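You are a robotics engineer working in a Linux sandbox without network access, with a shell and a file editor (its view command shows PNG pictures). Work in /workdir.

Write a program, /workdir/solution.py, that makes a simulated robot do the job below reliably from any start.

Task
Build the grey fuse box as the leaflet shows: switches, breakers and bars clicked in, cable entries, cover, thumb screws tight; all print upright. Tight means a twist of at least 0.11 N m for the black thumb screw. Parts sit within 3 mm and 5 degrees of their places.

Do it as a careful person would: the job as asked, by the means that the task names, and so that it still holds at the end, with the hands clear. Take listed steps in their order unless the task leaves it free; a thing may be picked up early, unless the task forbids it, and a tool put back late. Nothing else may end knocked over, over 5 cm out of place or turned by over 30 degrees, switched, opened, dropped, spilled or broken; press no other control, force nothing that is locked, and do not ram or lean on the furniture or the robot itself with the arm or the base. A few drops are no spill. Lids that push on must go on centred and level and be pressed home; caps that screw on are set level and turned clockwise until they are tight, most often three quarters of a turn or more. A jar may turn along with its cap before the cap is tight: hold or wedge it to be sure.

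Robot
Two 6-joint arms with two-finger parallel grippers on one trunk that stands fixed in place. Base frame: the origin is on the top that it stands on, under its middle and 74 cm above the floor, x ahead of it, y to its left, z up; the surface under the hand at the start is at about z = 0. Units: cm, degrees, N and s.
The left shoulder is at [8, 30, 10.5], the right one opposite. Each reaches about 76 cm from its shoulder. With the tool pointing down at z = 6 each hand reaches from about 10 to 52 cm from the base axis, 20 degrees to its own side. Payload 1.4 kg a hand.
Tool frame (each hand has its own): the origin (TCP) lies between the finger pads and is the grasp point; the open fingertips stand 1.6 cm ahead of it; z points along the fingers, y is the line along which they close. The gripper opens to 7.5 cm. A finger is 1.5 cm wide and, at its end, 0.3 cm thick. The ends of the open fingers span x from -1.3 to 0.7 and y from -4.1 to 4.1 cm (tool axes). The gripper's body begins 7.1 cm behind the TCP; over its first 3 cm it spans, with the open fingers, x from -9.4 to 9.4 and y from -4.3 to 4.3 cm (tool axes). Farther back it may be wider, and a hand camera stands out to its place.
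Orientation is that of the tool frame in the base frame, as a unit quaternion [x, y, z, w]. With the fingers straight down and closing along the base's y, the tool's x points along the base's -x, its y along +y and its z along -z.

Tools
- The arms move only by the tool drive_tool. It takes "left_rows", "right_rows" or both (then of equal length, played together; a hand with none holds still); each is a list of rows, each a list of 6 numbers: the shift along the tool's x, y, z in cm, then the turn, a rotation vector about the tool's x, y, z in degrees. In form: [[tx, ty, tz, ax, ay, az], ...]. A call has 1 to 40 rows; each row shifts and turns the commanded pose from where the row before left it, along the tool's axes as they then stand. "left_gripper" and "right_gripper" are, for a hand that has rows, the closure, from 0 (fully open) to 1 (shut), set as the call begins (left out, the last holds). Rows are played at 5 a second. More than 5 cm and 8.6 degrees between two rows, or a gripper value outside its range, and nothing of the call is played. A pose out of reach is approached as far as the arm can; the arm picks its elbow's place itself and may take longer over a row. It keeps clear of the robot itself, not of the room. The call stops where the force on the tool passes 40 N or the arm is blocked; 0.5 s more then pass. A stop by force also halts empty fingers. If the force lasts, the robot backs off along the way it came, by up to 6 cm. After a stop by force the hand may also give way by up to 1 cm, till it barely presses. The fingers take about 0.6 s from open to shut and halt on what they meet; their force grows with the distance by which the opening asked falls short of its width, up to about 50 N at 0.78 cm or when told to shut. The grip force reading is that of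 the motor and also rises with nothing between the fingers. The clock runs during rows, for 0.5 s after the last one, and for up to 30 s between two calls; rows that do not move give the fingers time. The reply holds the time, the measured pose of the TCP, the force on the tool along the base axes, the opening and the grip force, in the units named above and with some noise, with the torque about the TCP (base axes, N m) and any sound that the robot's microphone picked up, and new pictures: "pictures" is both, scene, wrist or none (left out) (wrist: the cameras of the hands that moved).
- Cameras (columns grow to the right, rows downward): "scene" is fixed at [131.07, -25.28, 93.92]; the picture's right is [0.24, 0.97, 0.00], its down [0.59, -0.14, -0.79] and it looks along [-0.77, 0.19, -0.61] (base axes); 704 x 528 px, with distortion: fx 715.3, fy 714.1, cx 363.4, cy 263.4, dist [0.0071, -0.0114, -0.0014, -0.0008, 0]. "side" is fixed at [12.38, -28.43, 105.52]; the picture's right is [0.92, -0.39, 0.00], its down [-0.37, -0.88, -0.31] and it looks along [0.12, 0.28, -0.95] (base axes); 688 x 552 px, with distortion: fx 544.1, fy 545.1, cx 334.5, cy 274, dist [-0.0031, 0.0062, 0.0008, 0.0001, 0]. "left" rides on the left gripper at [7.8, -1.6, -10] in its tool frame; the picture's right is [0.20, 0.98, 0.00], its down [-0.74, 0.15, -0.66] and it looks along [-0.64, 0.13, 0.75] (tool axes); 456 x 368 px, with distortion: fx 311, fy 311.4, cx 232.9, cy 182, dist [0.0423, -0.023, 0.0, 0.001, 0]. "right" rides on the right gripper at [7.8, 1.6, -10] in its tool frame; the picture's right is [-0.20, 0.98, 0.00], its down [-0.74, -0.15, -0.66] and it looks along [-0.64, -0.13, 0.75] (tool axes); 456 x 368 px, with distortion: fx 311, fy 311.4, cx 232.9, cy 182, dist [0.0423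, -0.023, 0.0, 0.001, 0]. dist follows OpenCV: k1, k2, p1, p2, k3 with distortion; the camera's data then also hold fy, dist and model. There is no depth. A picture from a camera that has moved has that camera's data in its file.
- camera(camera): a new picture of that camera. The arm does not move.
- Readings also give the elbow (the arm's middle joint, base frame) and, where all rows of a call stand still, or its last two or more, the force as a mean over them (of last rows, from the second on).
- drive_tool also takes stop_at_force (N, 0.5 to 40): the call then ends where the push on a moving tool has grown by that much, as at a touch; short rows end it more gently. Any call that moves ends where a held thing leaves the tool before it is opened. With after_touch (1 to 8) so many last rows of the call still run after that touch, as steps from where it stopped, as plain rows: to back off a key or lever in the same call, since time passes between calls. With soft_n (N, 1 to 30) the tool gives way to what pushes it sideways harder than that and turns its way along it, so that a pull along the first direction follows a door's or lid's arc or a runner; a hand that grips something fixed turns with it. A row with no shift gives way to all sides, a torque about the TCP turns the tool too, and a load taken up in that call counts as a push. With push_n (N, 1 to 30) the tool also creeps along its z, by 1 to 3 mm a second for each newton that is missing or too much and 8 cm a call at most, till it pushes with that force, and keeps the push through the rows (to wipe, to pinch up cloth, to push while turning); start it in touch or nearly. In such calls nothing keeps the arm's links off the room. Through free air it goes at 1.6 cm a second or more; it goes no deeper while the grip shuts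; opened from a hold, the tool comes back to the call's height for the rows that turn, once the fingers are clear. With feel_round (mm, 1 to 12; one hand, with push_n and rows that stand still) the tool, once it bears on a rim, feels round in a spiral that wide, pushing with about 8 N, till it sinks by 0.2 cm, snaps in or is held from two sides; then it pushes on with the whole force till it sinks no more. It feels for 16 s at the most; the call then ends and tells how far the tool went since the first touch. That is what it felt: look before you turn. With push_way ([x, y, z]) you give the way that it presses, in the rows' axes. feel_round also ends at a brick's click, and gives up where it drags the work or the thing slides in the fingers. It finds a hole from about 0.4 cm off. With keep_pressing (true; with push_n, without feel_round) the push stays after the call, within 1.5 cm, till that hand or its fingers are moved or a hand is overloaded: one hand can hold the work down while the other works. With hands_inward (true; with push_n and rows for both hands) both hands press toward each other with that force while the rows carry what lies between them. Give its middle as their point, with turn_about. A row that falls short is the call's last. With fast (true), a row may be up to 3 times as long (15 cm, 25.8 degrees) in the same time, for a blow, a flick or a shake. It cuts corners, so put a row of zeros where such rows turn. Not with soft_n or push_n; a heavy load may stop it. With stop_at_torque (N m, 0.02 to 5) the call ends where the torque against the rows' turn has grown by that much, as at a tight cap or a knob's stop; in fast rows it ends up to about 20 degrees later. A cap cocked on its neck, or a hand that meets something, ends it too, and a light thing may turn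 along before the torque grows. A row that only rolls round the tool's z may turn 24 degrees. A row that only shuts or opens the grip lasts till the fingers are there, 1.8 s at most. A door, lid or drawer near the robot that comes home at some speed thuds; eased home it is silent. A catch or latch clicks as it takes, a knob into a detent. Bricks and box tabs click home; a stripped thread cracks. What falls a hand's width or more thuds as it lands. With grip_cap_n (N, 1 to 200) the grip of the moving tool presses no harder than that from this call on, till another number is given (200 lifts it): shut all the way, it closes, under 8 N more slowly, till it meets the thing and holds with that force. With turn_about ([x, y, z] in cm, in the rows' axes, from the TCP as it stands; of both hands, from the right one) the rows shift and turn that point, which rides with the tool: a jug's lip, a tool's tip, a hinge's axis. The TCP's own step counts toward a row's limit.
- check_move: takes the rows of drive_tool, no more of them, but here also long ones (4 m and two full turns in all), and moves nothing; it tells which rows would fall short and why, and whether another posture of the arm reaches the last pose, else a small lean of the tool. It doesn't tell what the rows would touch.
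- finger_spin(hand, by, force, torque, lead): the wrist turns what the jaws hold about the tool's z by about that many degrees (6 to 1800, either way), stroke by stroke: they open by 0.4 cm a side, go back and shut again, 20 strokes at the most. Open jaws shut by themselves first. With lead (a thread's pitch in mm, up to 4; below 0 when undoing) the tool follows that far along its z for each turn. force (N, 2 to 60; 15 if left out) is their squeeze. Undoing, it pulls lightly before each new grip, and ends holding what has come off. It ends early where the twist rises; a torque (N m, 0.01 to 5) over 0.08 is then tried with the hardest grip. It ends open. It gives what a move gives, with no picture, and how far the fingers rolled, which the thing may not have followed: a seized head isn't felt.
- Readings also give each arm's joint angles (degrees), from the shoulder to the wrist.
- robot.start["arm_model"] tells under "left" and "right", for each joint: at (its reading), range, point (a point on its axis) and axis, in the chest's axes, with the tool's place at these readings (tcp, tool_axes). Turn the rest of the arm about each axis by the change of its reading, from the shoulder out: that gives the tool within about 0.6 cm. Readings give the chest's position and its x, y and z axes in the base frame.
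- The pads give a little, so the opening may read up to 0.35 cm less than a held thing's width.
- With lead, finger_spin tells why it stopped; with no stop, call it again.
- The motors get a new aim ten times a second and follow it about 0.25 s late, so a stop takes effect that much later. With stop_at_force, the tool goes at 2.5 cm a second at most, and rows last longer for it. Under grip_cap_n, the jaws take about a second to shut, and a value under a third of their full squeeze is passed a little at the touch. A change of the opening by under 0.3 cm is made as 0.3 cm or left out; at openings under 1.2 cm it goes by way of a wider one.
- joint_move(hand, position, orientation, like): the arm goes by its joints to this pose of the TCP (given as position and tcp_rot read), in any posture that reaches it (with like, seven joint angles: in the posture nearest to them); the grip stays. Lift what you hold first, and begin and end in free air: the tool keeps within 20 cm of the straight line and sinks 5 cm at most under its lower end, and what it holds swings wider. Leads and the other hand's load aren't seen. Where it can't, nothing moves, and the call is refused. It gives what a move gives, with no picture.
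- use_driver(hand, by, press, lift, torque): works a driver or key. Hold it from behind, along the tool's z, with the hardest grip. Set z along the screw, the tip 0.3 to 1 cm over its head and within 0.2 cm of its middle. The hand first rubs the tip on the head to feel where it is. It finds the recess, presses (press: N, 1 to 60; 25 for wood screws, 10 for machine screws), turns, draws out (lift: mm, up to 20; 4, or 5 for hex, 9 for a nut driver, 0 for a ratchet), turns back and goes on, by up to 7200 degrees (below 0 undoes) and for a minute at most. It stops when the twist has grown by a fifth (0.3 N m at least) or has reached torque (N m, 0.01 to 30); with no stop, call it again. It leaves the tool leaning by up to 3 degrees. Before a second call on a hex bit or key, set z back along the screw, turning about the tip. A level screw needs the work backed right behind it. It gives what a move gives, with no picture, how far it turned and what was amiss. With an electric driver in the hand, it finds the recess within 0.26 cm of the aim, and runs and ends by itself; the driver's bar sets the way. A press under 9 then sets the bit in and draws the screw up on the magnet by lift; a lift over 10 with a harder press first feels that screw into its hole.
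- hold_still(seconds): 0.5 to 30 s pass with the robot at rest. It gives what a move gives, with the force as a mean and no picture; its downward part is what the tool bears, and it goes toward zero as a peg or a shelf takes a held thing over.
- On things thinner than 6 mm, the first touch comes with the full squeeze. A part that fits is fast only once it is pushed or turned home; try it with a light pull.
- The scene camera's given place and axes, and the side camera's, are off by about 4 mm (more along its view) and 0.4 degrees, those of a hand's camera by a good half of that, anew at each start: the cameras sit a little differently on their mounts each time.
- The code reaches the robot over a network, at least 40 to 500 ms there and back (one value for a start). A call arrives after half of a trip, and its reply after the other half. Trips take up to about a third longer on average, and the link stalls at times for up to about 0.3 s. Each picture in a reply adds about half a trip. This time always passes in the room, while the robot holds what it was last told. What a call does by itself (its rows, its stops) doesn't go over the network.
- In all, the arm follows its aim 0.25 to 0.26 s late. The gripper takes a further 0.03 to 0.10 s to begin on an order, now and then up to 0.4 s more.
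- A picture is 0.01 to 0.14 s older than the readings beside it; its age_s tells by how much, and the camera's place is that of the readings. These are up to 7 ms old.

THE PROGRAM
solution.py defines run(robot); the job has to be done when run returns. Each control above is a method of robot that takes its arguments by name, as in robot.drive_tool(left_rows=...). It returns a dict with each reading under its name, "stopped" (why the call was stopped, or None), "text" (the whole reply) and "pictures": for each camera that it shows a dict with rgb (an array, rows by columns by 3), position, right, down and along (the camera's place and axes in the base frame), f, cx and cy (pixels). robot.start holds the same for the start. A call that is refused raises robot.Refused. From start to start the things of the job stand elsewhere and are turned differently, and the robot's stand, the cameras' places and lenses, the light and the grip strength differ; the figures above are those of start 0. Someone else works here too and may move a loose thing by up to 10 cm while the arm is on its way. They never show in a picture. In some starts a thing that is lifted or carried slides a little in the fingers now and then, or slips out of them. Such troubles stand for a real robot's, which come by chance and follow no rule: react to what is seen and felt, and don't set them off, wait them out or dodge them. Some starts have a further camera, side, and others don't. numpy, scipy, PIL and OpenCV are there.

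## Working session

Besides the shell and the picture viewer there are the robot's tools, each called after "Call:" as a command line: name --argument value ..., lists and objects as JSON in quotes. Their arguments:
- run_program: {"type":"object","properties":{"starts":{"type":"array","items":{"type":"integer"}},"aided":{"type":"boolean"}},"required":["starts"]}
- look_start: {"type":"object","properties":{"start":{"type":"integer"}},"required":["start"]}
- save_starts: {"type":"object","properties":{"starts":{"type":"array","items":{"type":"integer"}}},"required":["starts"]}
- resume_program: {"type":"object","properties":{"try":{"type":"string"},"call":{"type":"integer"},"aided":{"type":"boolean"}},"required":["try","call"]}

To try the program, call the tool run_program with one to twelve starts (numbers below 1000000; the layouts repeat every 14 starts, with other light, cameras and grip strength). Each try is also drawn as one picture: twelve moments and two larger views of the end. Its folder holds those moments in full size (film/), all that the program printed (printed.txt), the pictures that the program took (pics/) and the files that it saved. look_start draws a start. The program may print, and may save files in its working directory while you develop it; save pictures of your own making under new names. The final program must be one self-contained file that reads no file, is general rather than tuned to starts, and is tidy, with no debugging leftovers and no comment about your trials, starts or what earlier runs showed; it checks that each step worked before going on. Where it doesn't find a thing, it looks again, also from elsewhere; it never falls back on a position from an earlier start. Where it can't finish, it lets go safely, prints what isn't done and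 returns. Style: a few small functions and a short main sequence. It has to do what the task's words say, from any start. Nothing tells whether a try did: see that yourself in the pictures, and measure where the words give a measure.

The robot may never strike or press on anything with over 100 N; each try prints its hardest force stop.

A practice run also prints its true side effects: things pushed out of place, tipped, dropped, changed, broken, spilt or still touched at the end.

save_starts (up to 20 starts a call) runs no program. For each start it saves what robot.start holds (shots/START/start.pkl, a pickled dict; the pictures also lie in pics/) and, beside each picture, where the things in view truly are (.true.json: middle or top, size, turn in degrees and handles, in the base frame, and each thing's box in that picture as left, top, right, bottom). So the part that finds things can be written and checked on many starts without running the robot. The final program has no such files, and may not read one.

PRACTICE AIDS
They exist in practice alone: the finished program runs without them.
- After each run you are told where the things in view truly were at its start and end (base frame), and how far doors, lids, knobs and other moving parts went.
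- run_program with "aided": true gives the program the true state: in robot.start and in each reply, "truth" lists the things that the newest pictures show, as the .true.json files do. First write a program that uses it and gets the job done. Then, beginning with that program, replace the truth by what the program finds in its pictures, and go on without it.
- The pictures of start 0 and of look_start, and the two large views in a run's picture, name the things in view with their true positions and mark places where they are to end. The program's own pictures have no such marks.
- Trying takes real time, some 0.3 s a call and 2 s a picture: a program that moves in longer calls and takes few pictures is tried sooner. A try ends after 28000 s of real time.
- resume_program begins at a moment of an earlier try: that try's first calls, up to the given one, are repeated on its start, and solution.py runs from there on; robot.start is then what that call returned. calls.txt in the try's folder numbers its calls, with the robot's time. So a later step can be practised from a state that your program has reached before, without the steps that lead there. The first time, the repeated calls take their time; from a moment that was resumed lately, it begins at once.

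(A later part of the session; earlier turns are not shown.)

```bash
cd /workdir; cat src/e_room.py src/f_arm.py; cat dev/fold.py
```

```text
# ---------------------------------------------------------------- keeping clear

def skin(corners, spacing):
    """Points spread over the surface of a convex solid."""
    cloud = [corners]
    for a, b, c in corners[ConvexHull(corners).simplices]:
        count = int(2 * max(norm(b - a), norm(c - a)) / spacing) + 1
        u, v = np.triu_indices(count + 1)
        cloud.append(a + np.outer(u, b - a) / count + np.outer(count - v, c - a) / count)
    cloud = np.concatenate(cloud)
    return np.r_[corners, cloud[np.unique(np.round(cloud / spacing), axis=0, return_index=True)[1]]]


@functools.cache
def hand_cloud(side, width, spacing=1.0):
    """Surface points of a gripper and its camera; the bulky parts carry a margin."""
    eye = -1.6 if side == "left" else 1.6
    fingers = [skin(corners, spacing * (0.3 if corners[:, 2].max() > 1 else 0.6)) for corners, _ in hand_shape(width).solids[1:]]
    bulk = (block(-9.6, 1, -4.7, 4.7, -10, -6.2), drum(3.4, -20, -10, -4.4), slab(2.5, 2.3, -13.5, -8.3, 8, eye), block(-3, 7, -2, 2, -14, -11))
    return np.concatenate(fingers + [skin(corners, spacing) for corners in bulk])


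NO_LOAD = np.zeros((0, 3))
WRIST_CLOUD = np.r_[skin(drum(3.6, -10.5, 3.5)[:, ::-1], 1.5), skin(slab(4, 4.5, -11, 0), 2.0)]


def arm_cloud(arm, q, width, load=NO_LOAD):
    """Surface points of the wrist, the hand and its load, for one or many sets of joint angles."""
    _, wrist, tool = links(arm.shoulder, q)
    cloud = np.r_[hand_cloud(arm.side, width), load]
    return np.concatenate([carry(tool, cloud), carry(wrist, WRIST_CLOUD)], -2)


def folds_up(arm, q):
    """Whether the hand or its camera comes near the arm's own links."""
    elbow, wrist, tool = links(arm.shoulder, q)
    points = carry(tool, np.array([[8, 0, -11], [0, 0, 0], [-8, 0, -7], [0, 5, -6], [0, -5, -6]]))
    near = False
    for start, end, keep in ((arm.shoulder, elbow, 7.0), (elbow, carry(wrist, -WRIST * Z), 6.0)):
        way, away = (end - start)[..., None, :], points - start[..., None, :]
        share = np.clip((away * way).sum(-1) / norm(way) ** 2, 0, 1)
        near = near | (norm(away - share[..., None] * way).min(-1) < keep)
    return near


class Relief:
    """A height map of the bench with the given (shape, pose) items on it."""
    CELL, CORNER, SIZE = 0.2, np.array([-20, -70]), np.array([500, 700])
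    MARGINS = (0.1, 0.2, 0.4, 0.6, 1.0, 2.0)

    def __init__(self, items, height=0):
        self.height = np.zeros(self.SIZE, np.float32) + height
        for shape, place in items:
            cells, tops = self.stamp(shape, place.round(3).tobytes())
            self.height[cells] = np.maximum(self.height[cells], tops)
        discs = [cv2.getStructuringElement(cv2.MORPH_ELLIPSE, (2 * int(margin / self.CELL + 0.01) + 1,) * 2) for margin in self.MARGINS]
        self.layers = np.array([cv2.dilate(self.height, disc).ravel() + np.float32(margin) for margin, disc in zip(self.MARGINS, discs)])

    @classmethod
    @functools.lru_cache(60)
    def stamp(cls, shape, place):
        place = np.frombuffer(place).reshape(4, 4)
        cells = cls.cells(carry(place, shape.corners))
        window = tuple(slice(low, high + 1) for low, high in zip(cells.min(0), cells.max(0)))
        spots = (np.moveaxis(np.mgrid[window], 0, -1) + 0.5) * cls.CELL + cls.CORNER
        tops = [99 - cast([(shape, place)], np.c_[row, np.full(len(row), 99)], np.tile(-Z, (len(row), 1)))[0] for row in spots]
        return window, np.float32(tops)

    @classmethod
    def cells(cls, points):
        return np.clip(((points[..., :2] - cls.CORNER) / cls.CELL).astype(int), 0, cls.SIZE - 1)

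    def under(self, points):
        cells = self.cells(points)
        return self.height[cells[..., 0], cells[..., 1]]

    def gap(self, points):
        """How far some points are above what lies under them or right beside them."""
        cells = self.cells(points)
        return (points[:, 2] - self.layers[2, cells[:, 0] * self.SIZE[1] + cells[:, 1]]).min() + self.MARGINS[2]

    def room(self, clouds):
        """The widest of the margins that each cloud of points keeps; 0 where it touches."""
        cells = self.cells(clouds)
        index = cells[..., 0] * self.SIZE[1] + cells[..., 1]
        return np.r_[0, self.MARGINS][(self.layers.take(index, 1) < np.float32(clouds[..., 2])).all(-1).sum(0)]


def posture(arm, tool):
    """Joint angles for a tool pose; where the wrist cannot bend so far, the hand leans outward about its tip."""
    axis = np.cross(tool[:3, 3] - arm.shoulder, Z)
    q = joints(arm.shoulder, pose(turn(axis / norm(axis), np.arange(0, 60, 1.5)) @ tool[:3, :3], tool[:3, 3]))
    spare = slack(q - arm.offsets)
    return np.clip(q[np.minimum(spare, 2).argmax()], JOINT_MIN + arm.offsets, JOINT_MAX + arm.offsets)


def raised(arm, q, height):
    return posture(arm, shift(z=height) @ forward(arm.shoulder, q))


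def sweep(arm, start, goal, step=4.0):
    """Postures from start (left out) to goal, each a row's length from the one before."""
    move = twist(inv(forward(arm.shoulder, np.linspace(start, goal, 9)[:-1])) @ forward(arm.shoulder, np.linspace(start, goal, 9)[1:]))
    count = int(8 * max(norm(move[:, :3]).max() / step, norm(move[:, 3:]).max() / 8.2)) + 1
    return np.linspace(start, goal, count + 1)[1:]


def route(arm, start, goal, relief, width, load):
    """A way between two postures that rises just enough to pass over everything."""
    def room(path):
        return (relief.room(arm_cloud(arm, path, width, load)) * ~folds_up(arm, path)).min()

    def ladder(q):
        rungs = [(0, q, 2.0)]
        for height in (2, 4, 6, 9, 12, 16):
            rungs.append((height, raised(arm, q, height), min(rungs[-1][2], room(raised(arm, q, height)[None]))))
        return rungs

    best = 0, None, None
    for up, down in sorted(itertools.product(ladder(start), ladder(goal)), key=lambda pair: pair[0][0] + pair[1][0]):
        free = room(np.r_[[up[1]], sweep(arm, up[1], down[1], 2.0)])
        merit = free * (down[2] > 0) * (1 if up[2] else 0.04)
        if merit > best[0]:
            best = merit, up, down
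        if merit >= 2:
            break
    merit, up, down = best
    if not merit:
        raise Trouble("no clear way for the arm")
    legs = [(start, up[1], 2.5)] * (up[0] > 0) + [(up[1], down[1], 4.0)] + [(down[1], goal, 2.5)] * (down[0] > 0)
    return np.concatenate([sweep(arm, *leg) for leg in legs])


def viewpoints(arm, target, distance, relief, earlier=()):
    """Clear postures from which the hand camera shows a point above the fingers: steeply, and unlike earlier views."""
    heading = np.degrees(np.arctan2(*(target - arm.shoulder)[1::-1]))
    choices = itertools.product(range(-135, 136, 15), range(-30, 61, 6), (-30, -15, 0, 15, 30), (0.85, 1, 1.2), (-0.3, 0, 0.3))
    spin, lean, roll, scale, aside = np.array(list(choices)).T
    axes = turn(Z, heading) @ turn(X, roll) @ turn(Y, 180 - lean) @ turn(Z, spin)
    ray = (axes @ arm.mount[:3, :3] @ (np.outer(aside, X) + (0, -0.25, 1))[..., None])[..., 0]
    ray /= norm(ray)[:, None]
    q = joints(arm.shoulder, pose(axes, target - axes @ arm.mount[:3, 3] - distance * scale[:, None] * ray))
    cost = np.degrees(np.arccos(-ray[:, 2])) + 0.15 * np.abs(q - arm.q).max(1) + 0.1 * np.abs(roll) + 60 * (np.abs(scale - 1) + np.abs(aside))
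    for view in earlier:
        cost += 3 * np.maximum(0, 35 - np.degrees(np.arccos(np.minimum(ray @ (target - view.eye) / norm(target - view.eye), 1))))
    usable = (slack(q - arm.offsets) > 4) & ~folds_up(arm, q)
    for index in np.argsort(cost):
        if usable[index] and relief.room(arm_cloud(arm, q[index], OPENING)) >= 2 and arm.may_take([q[index]]):
            yield q[index]

# ---------------------------------------------------------------- arms

def between(start, goal, step=3.0, sweep=7.0):
    """Poses on the straight way from start (left out) to goal."""
    way, swing = goal[:3, 3] - start[:3, 3], angles(goal[:3, :3] @ start[:3, :3].T)
    count = int(max(norm(way) / step, norm(swing) / sweep)) + 1
    share = np.arange(1, count + 1) / count
    return pose(turn(swing, share) @ start[:3, :3], start[:3, 3] + share[:, None] * way)


HOME = {"left": np.array([20, -25, 105, 70, 0, 0]), "right": np.array([-20, -25, 105, 70, 0, 0])}


class Arm:
    """One arm with its gripper and camera. Its poses are true ones: the readings, corrected by calibration."""

    def __init__(self, robot, side):
        self.robot, self.side = robot, side
        self.offsets, self.shoulder, self.snapped = np.zeros(6), SHOULDER[side], False
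        self.take(robot.start)
        self.first = self.reading
        picture = robot.start["pictures"][side]
        axes = Rotation.from_matrix(np.transpose([picture[key] for key in ("right", "down", "along")])).as_matrix()
        self.mount = inv(self.read) @ pose(axes, picture["position"])
        view = View(picture, self)
        view.hand = hand_shape(self.width), self.read
        (fingers,), _ = fit([view], view.hand, [], (0.3,) * 3 + (0.1,) * 3, (30, 20, 12, 8, 5, 3, 2))
        self.mount = inv(fingers) @ view.camera

    def take(self, reply):
        self.reply, self.snapped = reply, self.snapped or "snap" in reply["text"]
        self.read = pose(Rotation.from_quat(reply[self.side + "_tcp_rot"]).as_matrix(), reply[self.side + "_position"])
        self.reading = joints(SHOULDER[self.side], self.read)
        self.width = round(reply[self.side + "_gripper_width"], 1)
        self.force = np.array(reply[self.side + "_ft_force"])

    def adjust(self, errors):
        """Takes on six joint offsets, and the shift of the tool from its reading at the start."""
        self.offsets = errors[:6]
        swing = forward(np.zeros(3), self.first + self.offsets) - forward(np.zeros(3), self.first)
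        self.shoulder = SHOULDER[self.side] + errors[6:] - swing[:3, 3]

    @property
    def q(self):
        return self.reading + self.offsets

    @property
    def tool(self):
        return forward(self.shoulder, self.q)

    def rows(self, path, limits=(4.9, 8.5)):
        aims = [self.read] + [forward(SHOULDER[self.side], joints(self.shoulder, at) - self.offsets) for at in path]
        aims = [self.read] + [aim for a, b in zip(aims, aims[1:]) for aim in between(a, b, *limits)]
        return [twist(inv(a) @ b).tolist() for a, b in zip(aims, aims[1:])]

    def may_take(self, postures):
        """Whether the robot finds some postures clear of its own body."""
        way = np.r_[np.linspace(self.q, HOME[self.side], 4)[1:], np.linspace(HOME[self.side], raised(self, postures[0], 6), 5)[1:], postures]
        rows = self.rows(forward(self.shoulder, way), (400, 400))
        return "robot's body" not in self.robot.check_move(**{self.side + "_rows": rows})["text"]

    def play(self, path, opening=None, rest=0, **options):
        """Moves the tool through a list of poses, starting from where it is."""
        rows = self.rows(path) + [[0.0] * 6] * rest
        if opening is not None:
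            options[self.side + "_gripper"] = float(np.clip(1 - opening / OPENING, 0, 1))
        for first in range(0, len(rows), 40):
            self.take(self.robot.drive_tool(**{self.side + "_rows": rows[first:first + 40]}, **options))
            if "left the tool" in self.reply["text"]:
                raise Trouble("a part slipped from the fingers")
            if self.reply["stopped"]:
                break
        return self.reply

    def line(self, goal, step=3.0, **options):
        return self.play(between(self.tool, goal, step), **options)

    def nudge(self, aim):
        """One step toward a pose; gives how far the joints have fallen behind since the strain was last cleared."""
        if "would meet" in self.play([aim])["text"]:
            raise Trouble("the hand is too near the robot's body")
        self.strain += joints(self.shoulder, aim) - self.q
        return norm((forward(self.shoulder, self.q - self.strain) - self.tool)[:3, 3])

    def ease(self):
        self.line(forward(self.shoulder, self.q - self.strain))

    def steer(self, goal, within=0.12, give=1.1, step=0.8):
        """Goes to a pose in short steps, each from where the tool has got to; tells whether the way was free.

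        Where the joints fall ever farther behind, something is in the way: touch keeps that pose, and the arm eases off.
        On the way up they may fall farther behind, since an earlier push has to be undone first."""
        goal, self.strain = forward(self.shoulder, posture(self, goal)), np.zeros(6)
        give += 1.5 * (goal[2, 3] > self.tool[2, 3] + 0.3)
        for _ in range(len(between(self.tool, goal, step)) + 3):
            behind = self.nudge(between(self.tool, goal, step)[0])
            self.touch, miss = self.tool, twist(inv(goal) @ self.tool)
            if norm(miss[:3]) < within and norm(miss[3:]) < 8 * within:
                break
            if behind > give:
                self.ease()
                return False
        return True

    def push(self, point, force):
        """Presses straight down at a point, then eases off. Each joint is strained by its own share, so the hand does not tilt."""
        levers = (carry(forward(self.shoulder, self.q + 0.01 * np.eye(6)), carry(inv(self.tool), point)) - point) / np.radians(0.01)
        strain = np.linspace(0, 1.6 * force + 6, 16)[1:, None] * (levers @ -Z) / STIFFNESS
        return self.play(forward(self.shoulder, self.offsets + np.clip(self.reading + strain, JOINT_MIN, JOINT_MAX)), stop_at_force=force)

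    def grip(self, opening, force=200):
        return self.play([], opening, rest=3, grip_cap_n=force)

    def travel(self, goal, relief, load=NO_LOAD, opening=None):
        """Goes to a posture. Fingers that are to narrow do so at the start, fingers that are to open wait for the end."""
        width = self.width if opening is None else min(round(opening, 1), self.width)
        try:
            way = route(self, self.q, goal, relief, width, load)
        except Trouble:
            way = np.concatenate([route(self, *leg, relief, width, load) for leg in ((self.q, HOME[self.side]), (HOME[self.side], goal))])
        if self.play(forward(self.shoulder, way), opening if width < self.width else None)["stopped"]:
            raise Trouble(f"the {self.side} arm was stopped: {self.reply['stopped']}")
        if opening is not None and opening > self.width + 0.15:
            self.grip(opening)

    def look(self):
        reply = self.robot.camera(camera=self.side)
        self.snapped |= "snap" in reply["text"]
        return View(reply["pictures"][self.side], self)

from rig import *
import collections
D=pickle.load(open('/workdir/runs/030_start386/fold.pkl','rb'))
free,edge=[],[]; why=collections.Counter()
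M=np.array([-1,1,1,1,-1,-1])
for side,q0,q,t in D:
    m=M if side=='left' else 1; q0,q=q0*m,q*m
    r=re.search(r'\(row (\d+): ([^;]*); short by ([\d.]+) cm and ([\d.]+) deg',t); why[r[2] if r else t[:30]]+=1
    k=int(r[1]) if r else 31
    free+=[q0+(q-q0)*i/30 for i in range(k-1,0,-3)]
    if r and 'body' in r[2]:
        a,b=(forward(SHOULDER['right'],q0+(q-q0)*i/30) for i in(k-1,k)); st=norm(twist(inv(a)@b)[3:])
        edge.append(q0+(q-q0)*(k-min(1,float(r[4])/st))/30)
free,edge=np.array(free),np.array(edge); arm=NS(shoulder=SHOULDER['right'])
if __name__=='__main__':
    print(why,len(free),len(edge)); print('edge flagged',folds_up(arm,edge).mean(),'free flagged',folds_up(arm,free).mean())
    rel=Relief([(STAND,pose())]); a=NS(shoulder=SHOULDER['right'],side='right')
    r=np.array([rel.room(arm_cloud(a,q,7.5)) for q in edge]); f=folds_up(arm,edge)
    print('edge neither',((r>0)&~f).mean(),'stand room at edges',collections.Counter(r))
    for q,x in list(zip(edge[(r>0)&~f],r[(r>0)&~f]))[:40]: T=forward(SHOULDER['right'],q); print(q.round(),T[:3,3].round(),'cam',carry(T,np.array([8,1.6,-10.])).round(),x)
```

```bash
cd /workdir; cat src/g_bench.py src/h_plan.py
```

```text
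# ---------------------------------------------------------------- what lies on the bench

ARM_ERRORS = np.repeat((0.6, 3, 0.25), 3)
NUDGES = pose(place=0.5 * np.r_[[0 * Z], np.eye(3), -np.eye(3)])


class Part:
    def __init__(self, kind, colour, place, score=0.0):
        self.kind, self.colour, self.pose, self.score, self.failures = kind, colour, place, score, 0

    @property
    def item(self):
        return self.kind.shapes[self.colour], self.pose

    @property
    def centre(self):
        return carry(self.pose, self.kind.shape.centre)

    def level(self):
        """Stands the part flat on the board."""
        self.pose = pose(turn(Z, angles(self.pose[:3, :3])[2]), (*self.pose[:2, 3], BOARD_TOP))

    def drop(self, relief):
        """Lets the part come down on what lies under it."""
        self.pose = shift(z=-max(relief.gap(carry(self.pose, self.kind.shape.points)), -0.8)) @ self.pose


def overlap(item, other):
    """The share of an item's core that lies inside another item."""
    core = (item[0].points[::5] + item[0].centre) / 2
    return (other[0].distance(carry(inv(other[1]) @ item[1], core)) < 0).mean()


def identify(views, kind, place, others, spread=(1.5, 1.5, 0.35, 6, 6, 10)):
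    """Fits a part from a first guess, and picks the colour and the way round that suit the pictures best."""
    first = np.clip((0.1 * kind.shape.radius + 0.4 * len(views) - 0.2) * views[-1].focal[0] / views[-1].depth(place[:3, 3]), 5, 16).round()
    places, edges = fit(views, (kind.shape, place), others, spread, (first, 0.5 * first + 2, 4, 3, 2))
    choices = [Part(kind, next(iter(kind.shapes)), places[-1])]
    for flip in kind.flips * (edges > 0.3):
        agreement, colour = max((hue_agreement(views, shape, places @ flip, others), colour) for colour, shape in kind.shapes.items())
        fitted, edges = fit(views, (kind.shapes[colour], places[-1] @ flip), others, spread, (6, 4, 2))
        choices.append(Part(kind, colour, fitted[-1], edges * agreement))
    return max(choices, key=lambda part: part.score)


def way_up(view, place, before):
    """A cable entry's pose, turned over if need be: on its head, it shows the two dark grooves of its underside.

    One that lies on its side is taken to be the same way round as before."""
    if abs(place[2, 2]) < 0.7:
        return max(place @ ENTRY.flips, key=lambda flip: flip[:3, 2] @ before[:3, 2])
    upright, headlong = sorted(place @ ENTRY.flips, key=lambda flip: -flip[2, 2])
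    grid = np.dstack(np.meshgrid(np.linspace(-1.3, 1.3, 27), np.linspace(-0.7, 0.7, 29), 0))
    profile = np.log(cv2.remap(view.rgb.mean(2), np.float32(view.pixels(carry(headlong, grid))), None, cv2.INTER_LINEAR).mean(1) + 5)
    return headlong if cv2.morphologyEx(profile, cv2.MORPH_BLACKHAT, np.ones((11, 1)))[4:-4].max() > 0.35 else upright


def patches(evidence, size, least):
    """Pixels amid the patches of about this radius, the densest first."""
    density = cv2.blur(cv2.blur(np.float32(evidence > 0), (int(size) + 1,) * 2), (int(size / 2) + 1,) * 2)
    while density.max() > least:
        pixel = np.array(cv2.minMaxLoc(density)[3])
        cv2.circle(density, pixel, int(1.3 * size), 0, -1)
        yield pixel


def silhouette_matches(view, evidence, pixel, solids, places):
    """How well the solids cover a patch and no more in each of many poses, with the best shift in pixels for each."""
    outlines = [view.pixels(carry(places, corners)) - pixel for corners in solids]
    zoom = 14 / max(np.abs(spots).max() for spots in outlines)
    window = cv2.warpAffine(evidence, np.c_[3 * zoom * np.eye(2), 76 - 3 * zoom * pixel], (153, 153))
    windows = np.lib.stride_tricks.sliding_window_view(cv2.resize(window, (51, 51), interpolation=cv2.INTER_AREA), (33, 33))
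    kernels = []
    for index in range(len(places)):
        mask = painted([49 + 3 * zoom * spots[index] for spots in outlines], (99, 99)).astype(np.float32)
        ring = cv2.dilate(mask, np.ones((11, 11))) - mask
        kernels.append(cv2.resize(6 * mask / mask.sum() - 3 * ring / ring.sum(), (33, 33), interpolation=cv2.INTER_AREA))
    scores = np.reshape(kernels, (len(places), -1)) @ windows.reshape(19 * 19, -1).T
    return scores.max(1), (np.transpose(divmod(scores.argmax(1), 19))[:, ::-1] - 9) / zoom


def guesses(view, kind, hue, known, ground, on_top=False):
    """For each patch of one hue beside the known items, or also on top of them: how well a part of this kind would explain it, and its likeliest poses."""
    solids = next(found for shape in kind.shapes.values() if (found := [c for c, colour in shape.solids if hue_of(colour) == hue]))
    mark = (np.concatenate(solids).min(0) + np.concatenate(solids).max(0)) / 2
    radius = norm(np.concatenate(solids) - mark).max()
    explained = view.fingers | view.silhouette(known, hue if on_top and hue != Hue.PALE else None)
    evidence = np.float32(np.where(view.hue == hue, 1, -1) * (1 - cv2.dilate(explained, np.ones((5, 5)))))
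    attitudes = (turn(Z, np.arange(0, 360, 10 if radius < 9 else 5))[:, None] @ kind.signs[hue]).reshape(-1, 3, 3)
    above = -carry(pose(attitudes), kind.shape.corners - mark)[..., 2].min(1, keepdims=True)

    def placed(pixels):
        spots = view.at_height(pixels, above + BOARD_TOP)
        return pose(attitudes, view.at_height(pixels, above + ground(spots)[:, None])) @ pose(place=-mark)

    least_density, least_match = (0.04, -0.15) if hue > Hue.DARK else (0.12, 0.3)
    for pixel in patches(evidence, radius * view.focal[0] / max(view.eye[2] - 4, 8), least_density):
        spot = view.at_height(pixel, 3)
        if (np.abs(spot[:2] - (31, 2)) < (28, 45)).all() and norm(spot - view.eye) < 42:
            scores, shifts = silhouette_matches(view, evidence, pixel, solids, placed(pixel))
            if scores.max() > least_match:
                pixel = pixel + shifts[scores.argmax()]
                scores, shifts = silhouette_matches(view, evidence, pixel, solids, placed(pixel))
                places, order = placed(pixel + shifts), np.argsort(-scores)
                best = list(order[np.sort(np.unique(order % len(kind.signs[hue]), return_index=True)[1])])
                for index in order[:110 if kind is SCREW else 40]:
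                    if len(best) < 4 + len(kind.signs[hue]) and all(norm(angles(attitudes[other].T @ attitudes[index] @ kind.twins[:, :3, :3])).min() > 25 for other in best):
                        best.append(index)
                yield SimpleNamespace(match=scores.max(), view=view, kind=kind, places=places[best], spot=carry(places[best[0]], kind.shape.centre))


def box_guesses(view):
    """Poses of the box that would explain a blue and a green patch as its two sockets."""
    def middles(mask):
        outlines, _ = cv2.findContours(cv2.dilate(np.uint8(mask), np.ones((3, 3))), cv2.RETR_EXTERNAL, cv2.CHAIN_APPROX_SIMPLE)
        frames = [cv2.minAreaRect(np.float32(view.at_height(spots[:, 0], 2)[:, :2])) for spots in outlines]
        return [np.r_[middle, BOARD_TOP] for middle, size, _ in frames if 4 < max(size) < 10]

    for blue, green in itertools.product(middles(view.tone[..., 1] < -0.15), middles((view.tone[..., 2] > 0.22) & (view.tone[..., 1] < 0.4))):
        if abs(norm(green - blue) - (SOCKETS[GREEN] - SOCKETS[BLUE])) < 2:
            yaw = np.degrees(np.arctan2(*(green - blue)[1::-1]))
            yield pose(turn(Z, yaw), (blue + green) / 2) @ shift(-np.mean(list(SOCKETS.values())), -6.7)


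def solve_offsets(arms, sightings):
    """Sets the joint offsets that make the sightings of the box agree best; gives the box's pose."""
    seen = {arm: [(view.reading, inv(view.tool) @ place) for view, place in sightings if view.arm is arm] for arm in arms}
    if not all(seen.values()):
        raise Trouble("the fuse box is not in sight")

    def misses(x):
        out = []
        for arm, errors in zip(arms, x[3:].reshape(-1, 9)):
            arm.adjust(errors)
            readings, places = map(np.array, zip(*seen[arm]))
            error = twist(inv(box(x)) @ forward(arm.shoulder, readings + arm.offsets) @ places)
            out += [(error / np.repeat((0.12, 0.25), 3)).ravel(), errors / ARM_ERRORS]
        return np.concatenate(out)

    def box(x):
        return pose(turn(Z, x[2]), (x[0], x[1], BOARD_TOP))

    best = max(sightings, key=lambda pair: pair[0].shows((BOX.shape, pair[1])))[1]
    x = least_squares(misses, np.r_[best[:2, 3], angles(best[:3, :3])[2], np.zeros(18)], loss="soft_l1").x
    misses(x)
    if np.abs(x[3:].reshape(-1, 9) / ARM_ERRORS).max() > 5:
        raise Trouble("the sightings of the fuse box disagree")
    return box(x)


def calibrate(arms, views):
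    """Finds the box and calibrates the arms on all the views that show it."""
    def sightings(starts, spread):
        fits = [(view, identify([view], BOX, place, [], spread)) for view, place in starts if view.shows((BOX.shape, place)) > 0.3]
        return [(view, part.pose) for view, part in fits if part.score > 0.42]

    starts = [(view, place) for view in views for place in box_guesses(view)]
    for spread in ((3, 3, 3, 6, 6, 6), (1, 1, 1, 2, 2, 2)):
        box = solve_offsets(arms, sightings(starts, spread))
        for view in views:
            view.aim()
        starts = [(view, box) for view in views]
    return box


def far_wall(views, box):
    """Heights for what stands behind the board, such as the leaflet: it is wherever no bare wood was seen."""
    spots = np.dstack([np.moveaxis(np.indices(Relief.SIZE), 0, -1) * Relief.CELL + Relief.CORNER, np.zeros(Relief.SIZE)])
    free = (carry(inv(box), spots)[..., 1] < 14) | (np.abs(spots[..., 1]) > 38)
    for view in views:
        wood = cv2.erode(np.uint8((view.hue == Hue.WOOD) & (view.fingers == 0)), np.ones((7, 7)))
        free |= cv2.remap(wood, np.float32(view.pixels(spots)), None, cv2.INTER_NEAREST) > 0
    wall = cv2.morphologyEx(np.uint8(~free), cv2.MORPH_OPEN, cv2.getStructuringElement(cv2.MORPH_ELLIPSE, (45, 45)))
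    return np.minimum(4 * Relief.CELL * cv2.distanceTransform(wall, cv2.DIST_L2, 3), 27)


class Bench:
    """The box with what is mounted in it, and the loose parts as they were last seen."""

    def __init__(self, box, views):
        self.box, self.parts, self.mounted = Part(BOX, GREY, box), [], []
        self.ground = Relief([(BOARD, box)])
        self.surroundings = np.maximum(self.ground.height, far_wall(views, box))

    def relief(self, without=None):
        return Relief(self.items(without), self.surroundings)

    def items(self, without=None):
        return [(STAND, pose())] + [part.item for part in [self.box] + self.parts if part is not without]

    def missing(self, kind):
        return kind.count - sum(part.kind is kind for part in self.parts + self.mounted)

    def join(self, part, seat):
        """Makes a part one with the box."""
        self.parts.remove(part)
        self.mounted.append(part)
        solids = self.box.kind.shape.solids + [(carry(seat, corners), colour) for corners, colour in part.item[0].solids]
        self.box.kind = Kind(BOX.name, 1, {GREY: solids}, spacing=0.5)

    def has_room(self, kind, place):
        """Whether a part of this kind is missing, and would not lie inside another here."""
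        return self.missing(kind) > 0 and not any(overlap((kind.shape, place), item) > 0.1 for item in self.items())

    def hover(self, part, relief):
        """How far a part would float above whatever can bear it; negative if it would sink into the ground."""
        points = carry(part.pose, part.kind.shape.points)
        inner = points + (part.centre - points) * (0.15, 0.15, 0)
        sunk, borne = ((inner[:, 2] - below.under(inner)).min() for below in (self.ground, relief))
        return sunk if sunk < 0 else max(0, min(self.ground.gap(points), borne))

    def judge(self, views, kind, places, without=None, **options):
        """Parts fitted from some guesses, the likeliest first; one that would hover in the air is less likely."""
        others, relief = self.items(without), self.relief(without)
        found = [identify(views, kind, place, others, **options) for place in places]
        for part in found:
            part.score *= np.exp(-max(0, abs(self.hover(part, relief) + 0.4) - 0.7) ** 2 / 0.7)
        return sorted(found, key=lambda part: -part.score)

    def confirm(self, views, view, kind, places):
        """The best of some guesses at a part, judged in the view they come from and in the best other one."""
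        tries = self.judge([view], kind, places)
        best, good = tries[0], [part.pose for part in tries if part.score > max(0.3, 0.7 * tries[0].score)]
        best.score *= 0.75 * min(1, view.shows(best.item) + 0.2)
        witness = max((other for other in views if other is not view), default=None, key=lambda other: other.shows(best.item) - norm(other.eye - best.centre) / 60)
        if witness and witness.shows(best.item) + view.shows(best.item) > 1.2:
            best = max([best] + self.judge([witness, view], kind, good), key=lambda part: part.score)
        return best

    def review(self, views, part):
        """The likeliest account of a part in close views: where it was, a little beside that, or lying in another way."""
        kind, spread = part.kind, (1, 1, 0.4, 6, 6, 10)
        best, = self.judge(views, kind, [part.pose], part, spread=spread)
        if best.score < 0.75:
            starts = list(NUDGES @ part.pose)
            for view, hue in itertools.product(views, kind.signs):
                for lead in guesses(view, kind, hue, self.items(part), self.relief(part).under, True):
                    starts += list(lead.places) * int(norm(lead.spot - part.centre) < 2 + kind.shape.radius / 2)
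            best = self.judge(views, kind, starts, part, spread=spread)[0]
        if kind is ENTRY:
            best.pose = way_up(views[-1], best.pose, part.pose)
        return best

    def gone(self, views):
        """The loose parts that should show plainly in the views, and do not."""
        def absent(view, part):
            votes = (view.hue_votes((part.item[0], place), self.items(part)).sum(1) for place in NUDGES @ part.pose)
            return all(good < 0.25 * total - 25 for good, total in votes)

        clear = {part: [view for view in views if view.shows(part.item) > 0.9 and norm(view.eye - part.centre) < 36] for part in self.parts}
        return [part for part in self.parts if clear[part] and all(absent(view, part) for view in clear[part])]

    def search(self, views, on_top=False):
        """Adds the missing parts that the views show: clear cases at once, doubtful ones at the end."""
        doubtful, ground = [], self.relief() if self.mounted else self.ground
        for hue, *kinds in SIGNS:
            leads = [lead for kind in kinds if self.missing(kind) for view in views for lead in guesses(view, kind, hue, self.items(), ground.under, on_top)]
            leads.sort(key=lambda lead: 0.2 * (abs(lead.spot[1] - self.box.pose[1, 3]) > 38) + (lead.spot[2] > 12) - lead.match)
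            for _ in range(20):
                leads = [lead for lead in leads if self.has_room(lead.kind, lead.places[0])]
                here = [lead for lead in leads if norm((lead.spot - leads[0].spot)[:2]) < 2.2]
                leads = [lead for lead in leads if norm((lead.spot - leads[0].spot)[:2]) >= 2.2]
                found = [part for kind in kinds for part in self.follow_up(views, [lead for lead in here if lead.kind is kind])]
                self.admit(found, 0.55)
                doubtful += found
        self.admit(doubtful, 0.3)

    def follow_up(self, views, leads):
        for least, lead in zip((-1, 0.15, 1), leads):
            part = self.confirm(views, lead.view, lead.kind, lead.places)
            DEBUG.append((lead.view, part, lead.match))
            yield part
            if not least < part.score < 0.55:
                break

    def admit(self, parts, least):
        for part in sorted(parts, key=lambda part: -part.score):
            if part.score > least and part not in self.parts and self.has_room(part.kind, part.pose):
                self.parts.append(part)

DEBUG = []
SIGNS = ((Hue.PALE, COVER), (Hue.RED, SWITCH), (Hue.YELLOW, BREAKER), (Hue.BLUE, BREAKER), (Hue.DARK, SWITCH), (Hue.PALE, SWITCH, BREAKER),
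         (Hue.GREEN, BARS[GREEN]), (Hue.BLUE, BARS[BLUE]), (Hue.DARK, ENTRY, SCREW))

# ---------------------------------------------------------------- planning grips

PAD = np.array([(x, 0, z) for z in np.arange(1.5, -0.6, -0.2) for x in np.arange(0.5, -1.3, -0.2) if x > z - 2.2])
BACK_OFF = 4.5


@functools.cache
def grips(kind):
    """The ways to pinch a part: tool poses in its frame, their widths, and how poor a hold each is."""
    found = []
    for axis, face in kind.faces:
        middle, size, flat = face.mean(0), np.ptp(face, axis=0), np.arange(3) != axis
        fingers = np.concatenate([skin(corners, 0.3) for corners, _ in hand_shape(size[axis] + 0.3).solids[1:]])
        fingers = fingers[fingers[:, 2] > -3]
        for spin, roll in itertools.product(range(0, 360, 10), (0, 180)):
            square = pose(np.roll(np.eye(3), axis - 1, 0) @ turn(Y, spin) @ turn(Z, roll), middle)
            for aside, back in itertools.product((-0.3, 0.1, 0.5), (0.2, 0.7, 1.2, 1.45)):
                frame = square @ shift(aside, 0, -back)
                pad = (carry(frame, PAD) - middle)[:, flat]
                pad = pad[(np.abs(pad) < size[flat] / 2).all(1)]
                if len(pad) >= 12 and kind.shape.distance(carry(frame, fingers)).min() > 0.1:
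                    found.append((frame, size[axis], 25 / len(pad) + 0.5 * norm(pad.mean(0))))
    return tuple(map(np.array, zip(*found)))


def resting(kind, attitudes, spots):
    """Poses in which a part stands on the ground with its middle over the spots."""
    corners = carry(pose(attitudes), kind.shape.corners - kind.shape.centre)
    return pose(attitudes, spots - corners[..., 2].min(-1)[..., None] * Z) @ pose(place=-kind.shape.centre)


def parks(bench, relief, kind):
    """Poses in which a part can be put down on level, free ground."""
    x, y = np.indices(Relief.SIZE) * Relief.CELL + Relief.CORNER[:, None, None]
    free = (relief.height < bench.ground.height + 0.1) & (x > 11) & (x < 52) & (np.abs(y - bench.box.pose[1, 3]) < 37)
    space = Relief.CELL * sum(cv2.distanceTransform(np.uint8(free & (np.abs(relief.height - level) < 0.1)), cv2.DIST_L2, 5) for level in (0, BOARD_TOP))
    attitudes = (turn(Z, np.arange(0, 360, 30 if len(kind.twins) != 2 else 20))[:, None] @ kind.rests).reshape(-1, 3, 3)
    attitudes = attitudes[:len(attitudes) // 2] if len(kind.twins) == 2 else attitudes
    places, unused = [], np.minimum(space, kind.shape.radius + 2) - norm(np.dstack([x, y]) - np.random.uniform((20, -30), (45, 40))) / 50
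    while unused.max() > 2:
        cell = np.unravel_index(unused.argmax(), Relief.SIZE)
        unused[norm(np.dstack([x - x[cell], y - y[cell]])) < 7] = 0
        poses = resting(kind, attitudes, np.array([x[cell], y[cell], relief.height[cell]]))
        cells = Relief.cells(carry(poses, kind.shape.points[::3]))
        places += list(poses[space[cells[..., 0], cells[..., 1]].min(1) > 1])
    return places


def holds(arm, relief, tools, widths, lift=Z, sight=(-6, 90)):
    """Which of some tool poses an arm could take, how awkward each is, and a first idea of the play it has."""
    steep, (least, most) = -tools[:, 2, :3] @ arm.mount[:3, 2], np.sin(np.radians(sight))
    chosen = np.flatnonzero((tools[:, 2, 2] < -0.4) & (np.abs(tools[:, 2, 1]) < 0.45) & (steep > least) & (steep <= most))
    tools = tools[chosen]
    q = joints(arm.shoulder, np.array([tools, tools @ shift(z=-1.5), pose(place=lift) @ tools]))
    spare = slack(q - arm.offsets).min(0) * ~folds_up(arm, q[0]) - 2
    chosen, tools, spare = chosen[spare > 0], tools[spare > 0], spare[spare > 0]
    play = np.zeros(len(chosen))
    for width in np.unique(widths[chosen]):
        play[widths[chosen] == width] = relief.room(carry(tools[widths[chosen] == width], hand_cloud(arm.side, round(width + 0.5, 1), 9)))
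    cost = 6 / (spare + 2) + 3 * (1 + tools[:, 2, 2]) + 3 * np.abs(tools[:, 2, 1]) + 1.5 * (1 - steep[chosen])
    return chosen[play > 0], cost[play > 0], np.minimum(play[play > 0], 0.4)


def finger_room(arm, relief, item, tool, width):
    """The play that the hand has on its way to a grip and in it, and the opening that gives the most."""
    q = np.array([posture(arm, tool @ shift(z=-back)) for back in (0, 2, BACK_OFF)])

    def play(opening):
        clouds = arm_cloud(arm, q, opening)
        return min(relief.room(clouds).min(), 2 * item[0].distance(carry(inv(item[1]), clouds[0])).min(), (opening - width) / 2)

    best, opening = max((play(opening), opening) for opening in np.minimum(width + np.array([0.5, 1.2, 2.2]), OPENING).round(1))
    best = min(best, relief.room(arm_cloud(arm, q[0], round(width - 0.2, 1))))
    return best if best > 0 and arm.may_take([q[2], q[0], posture(arm, tool @ shift(z=0.7))]) else 0, opening


def plan(bench, arms, part, seats, failed, holder=None):
    """The cheapest chain of grips that takes a part to a seat, by way of places to put it down.

    Places and grips are the nodes of a graph, whose links are checked closely only once they lie on the best path.
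    The first grip may be askew: the part then rights itself between the closing fingers.
    Tool poses like those that have failed are shunned, and so is seating a part by its far ends, between which it can roll unseen."""
    kind, relief = part.kind, bench.relief(part)
    frames, widths, poorness = grips(kind)
    starts = [(place, skew) for place in part.pose @ kind.twins for skew in range(-30, 31, 10) if not holder]
    if holder:
        frames, widths, poorness = np.r_[frames, [inv(part.pose) @ holder.tool]], np.r_[widths, holder.width + 0.2], np.r_[poorness, 1]
    places, links = [(seat, 0) for seat in seats] + starts + [(park, 0) for park in parks(bench, relief, kind)], []

    def tools(at, grip=slice(None)):
        return places[at][0] @ frames[grip] @ (pose(turn(X, places[at][1]), Z) @ shift(z=-1))

    for (at, (place, skew)), (side, arm) in itertools.product(enumerate(places), enumerate(arms)):
        chosen, cost, play = holds(arm, relief, tools(at), widths, *(place[:3, :3] @ kind.way_in, kind.sight) * (at < len(seats)))
        for tool in failed:
            unlike = twist(inv(tool) @ tools(at, chosen)) / np.repeat((2, 25), 3) if len(chosen) else np.zeros((0, 6))
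            cost += 4 * np.exp(-norm(unlike) ** 2)
        cost += 10 * (at < len(seats)) * (widths[chosen] > 6)
        links.append([at + 0 * chosen, len(places) + side * len(frames) + chosen, cost + poorness[chosen] + (skew / 8) ** 2, play])
    at, node, cost, play = map(np.concatenate, zip(*links))
    sources = [len(places) + (arms.index(holder) + 1) * len(frames) - 1] if holder else len(seats) + np.arange(len(starts))
    checked = {}
    while True:
        weights = 1 + (cost + 0.3 / (play + 1e-9)) * np.where(at < len(seats), 2, 1)
        graph = coo_matrix((weights, (at, node)), (len(places) + len(arms) * len(frames),) * 2)
        total, onward, _ = csgraph.dijkstra(graph, False, range(len(seats)), True, limit=1e3, min_only=True)
        path = [min(sources, key=total.__getitem__)]
        if total[path[0]] == np.inf:
            raise Trouble(f"no way to take the {kind.name} to its place")
        while path[-1] >= len(seats):
            path.append(onward[path[-1]])
        chain = [np.flatnonzero((at == min(ends)) & (node == max(ends)))[0] for ends in zip(path, path[1:])]
        if checked.keys() >= set(chain):
            DEBUG.append((len(places), len(at), len(checked), total[path[0]]))
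            DEBUG.append([checked[link] for link in chain])
            return checked[chain[0]]
        for link in set(chain) - checked.keys():
            side, grip = divmod(node[link] - len(places), len(frames))
            hold = checked[link] = SimpleNamespace(arm=arms[side], place=places[at[link]][0], tool=tools(at[link], grip), grip=frames[grip],
                                                   width=widths[grip], seat=at[link] < len(seats), skew=places[at[link]][1])
            play[link], hold.opening = finger_room(hold.arm, relief, (kind.shape, hold.place), hold.tool, hold.width)
            hold.play = play[link]
```

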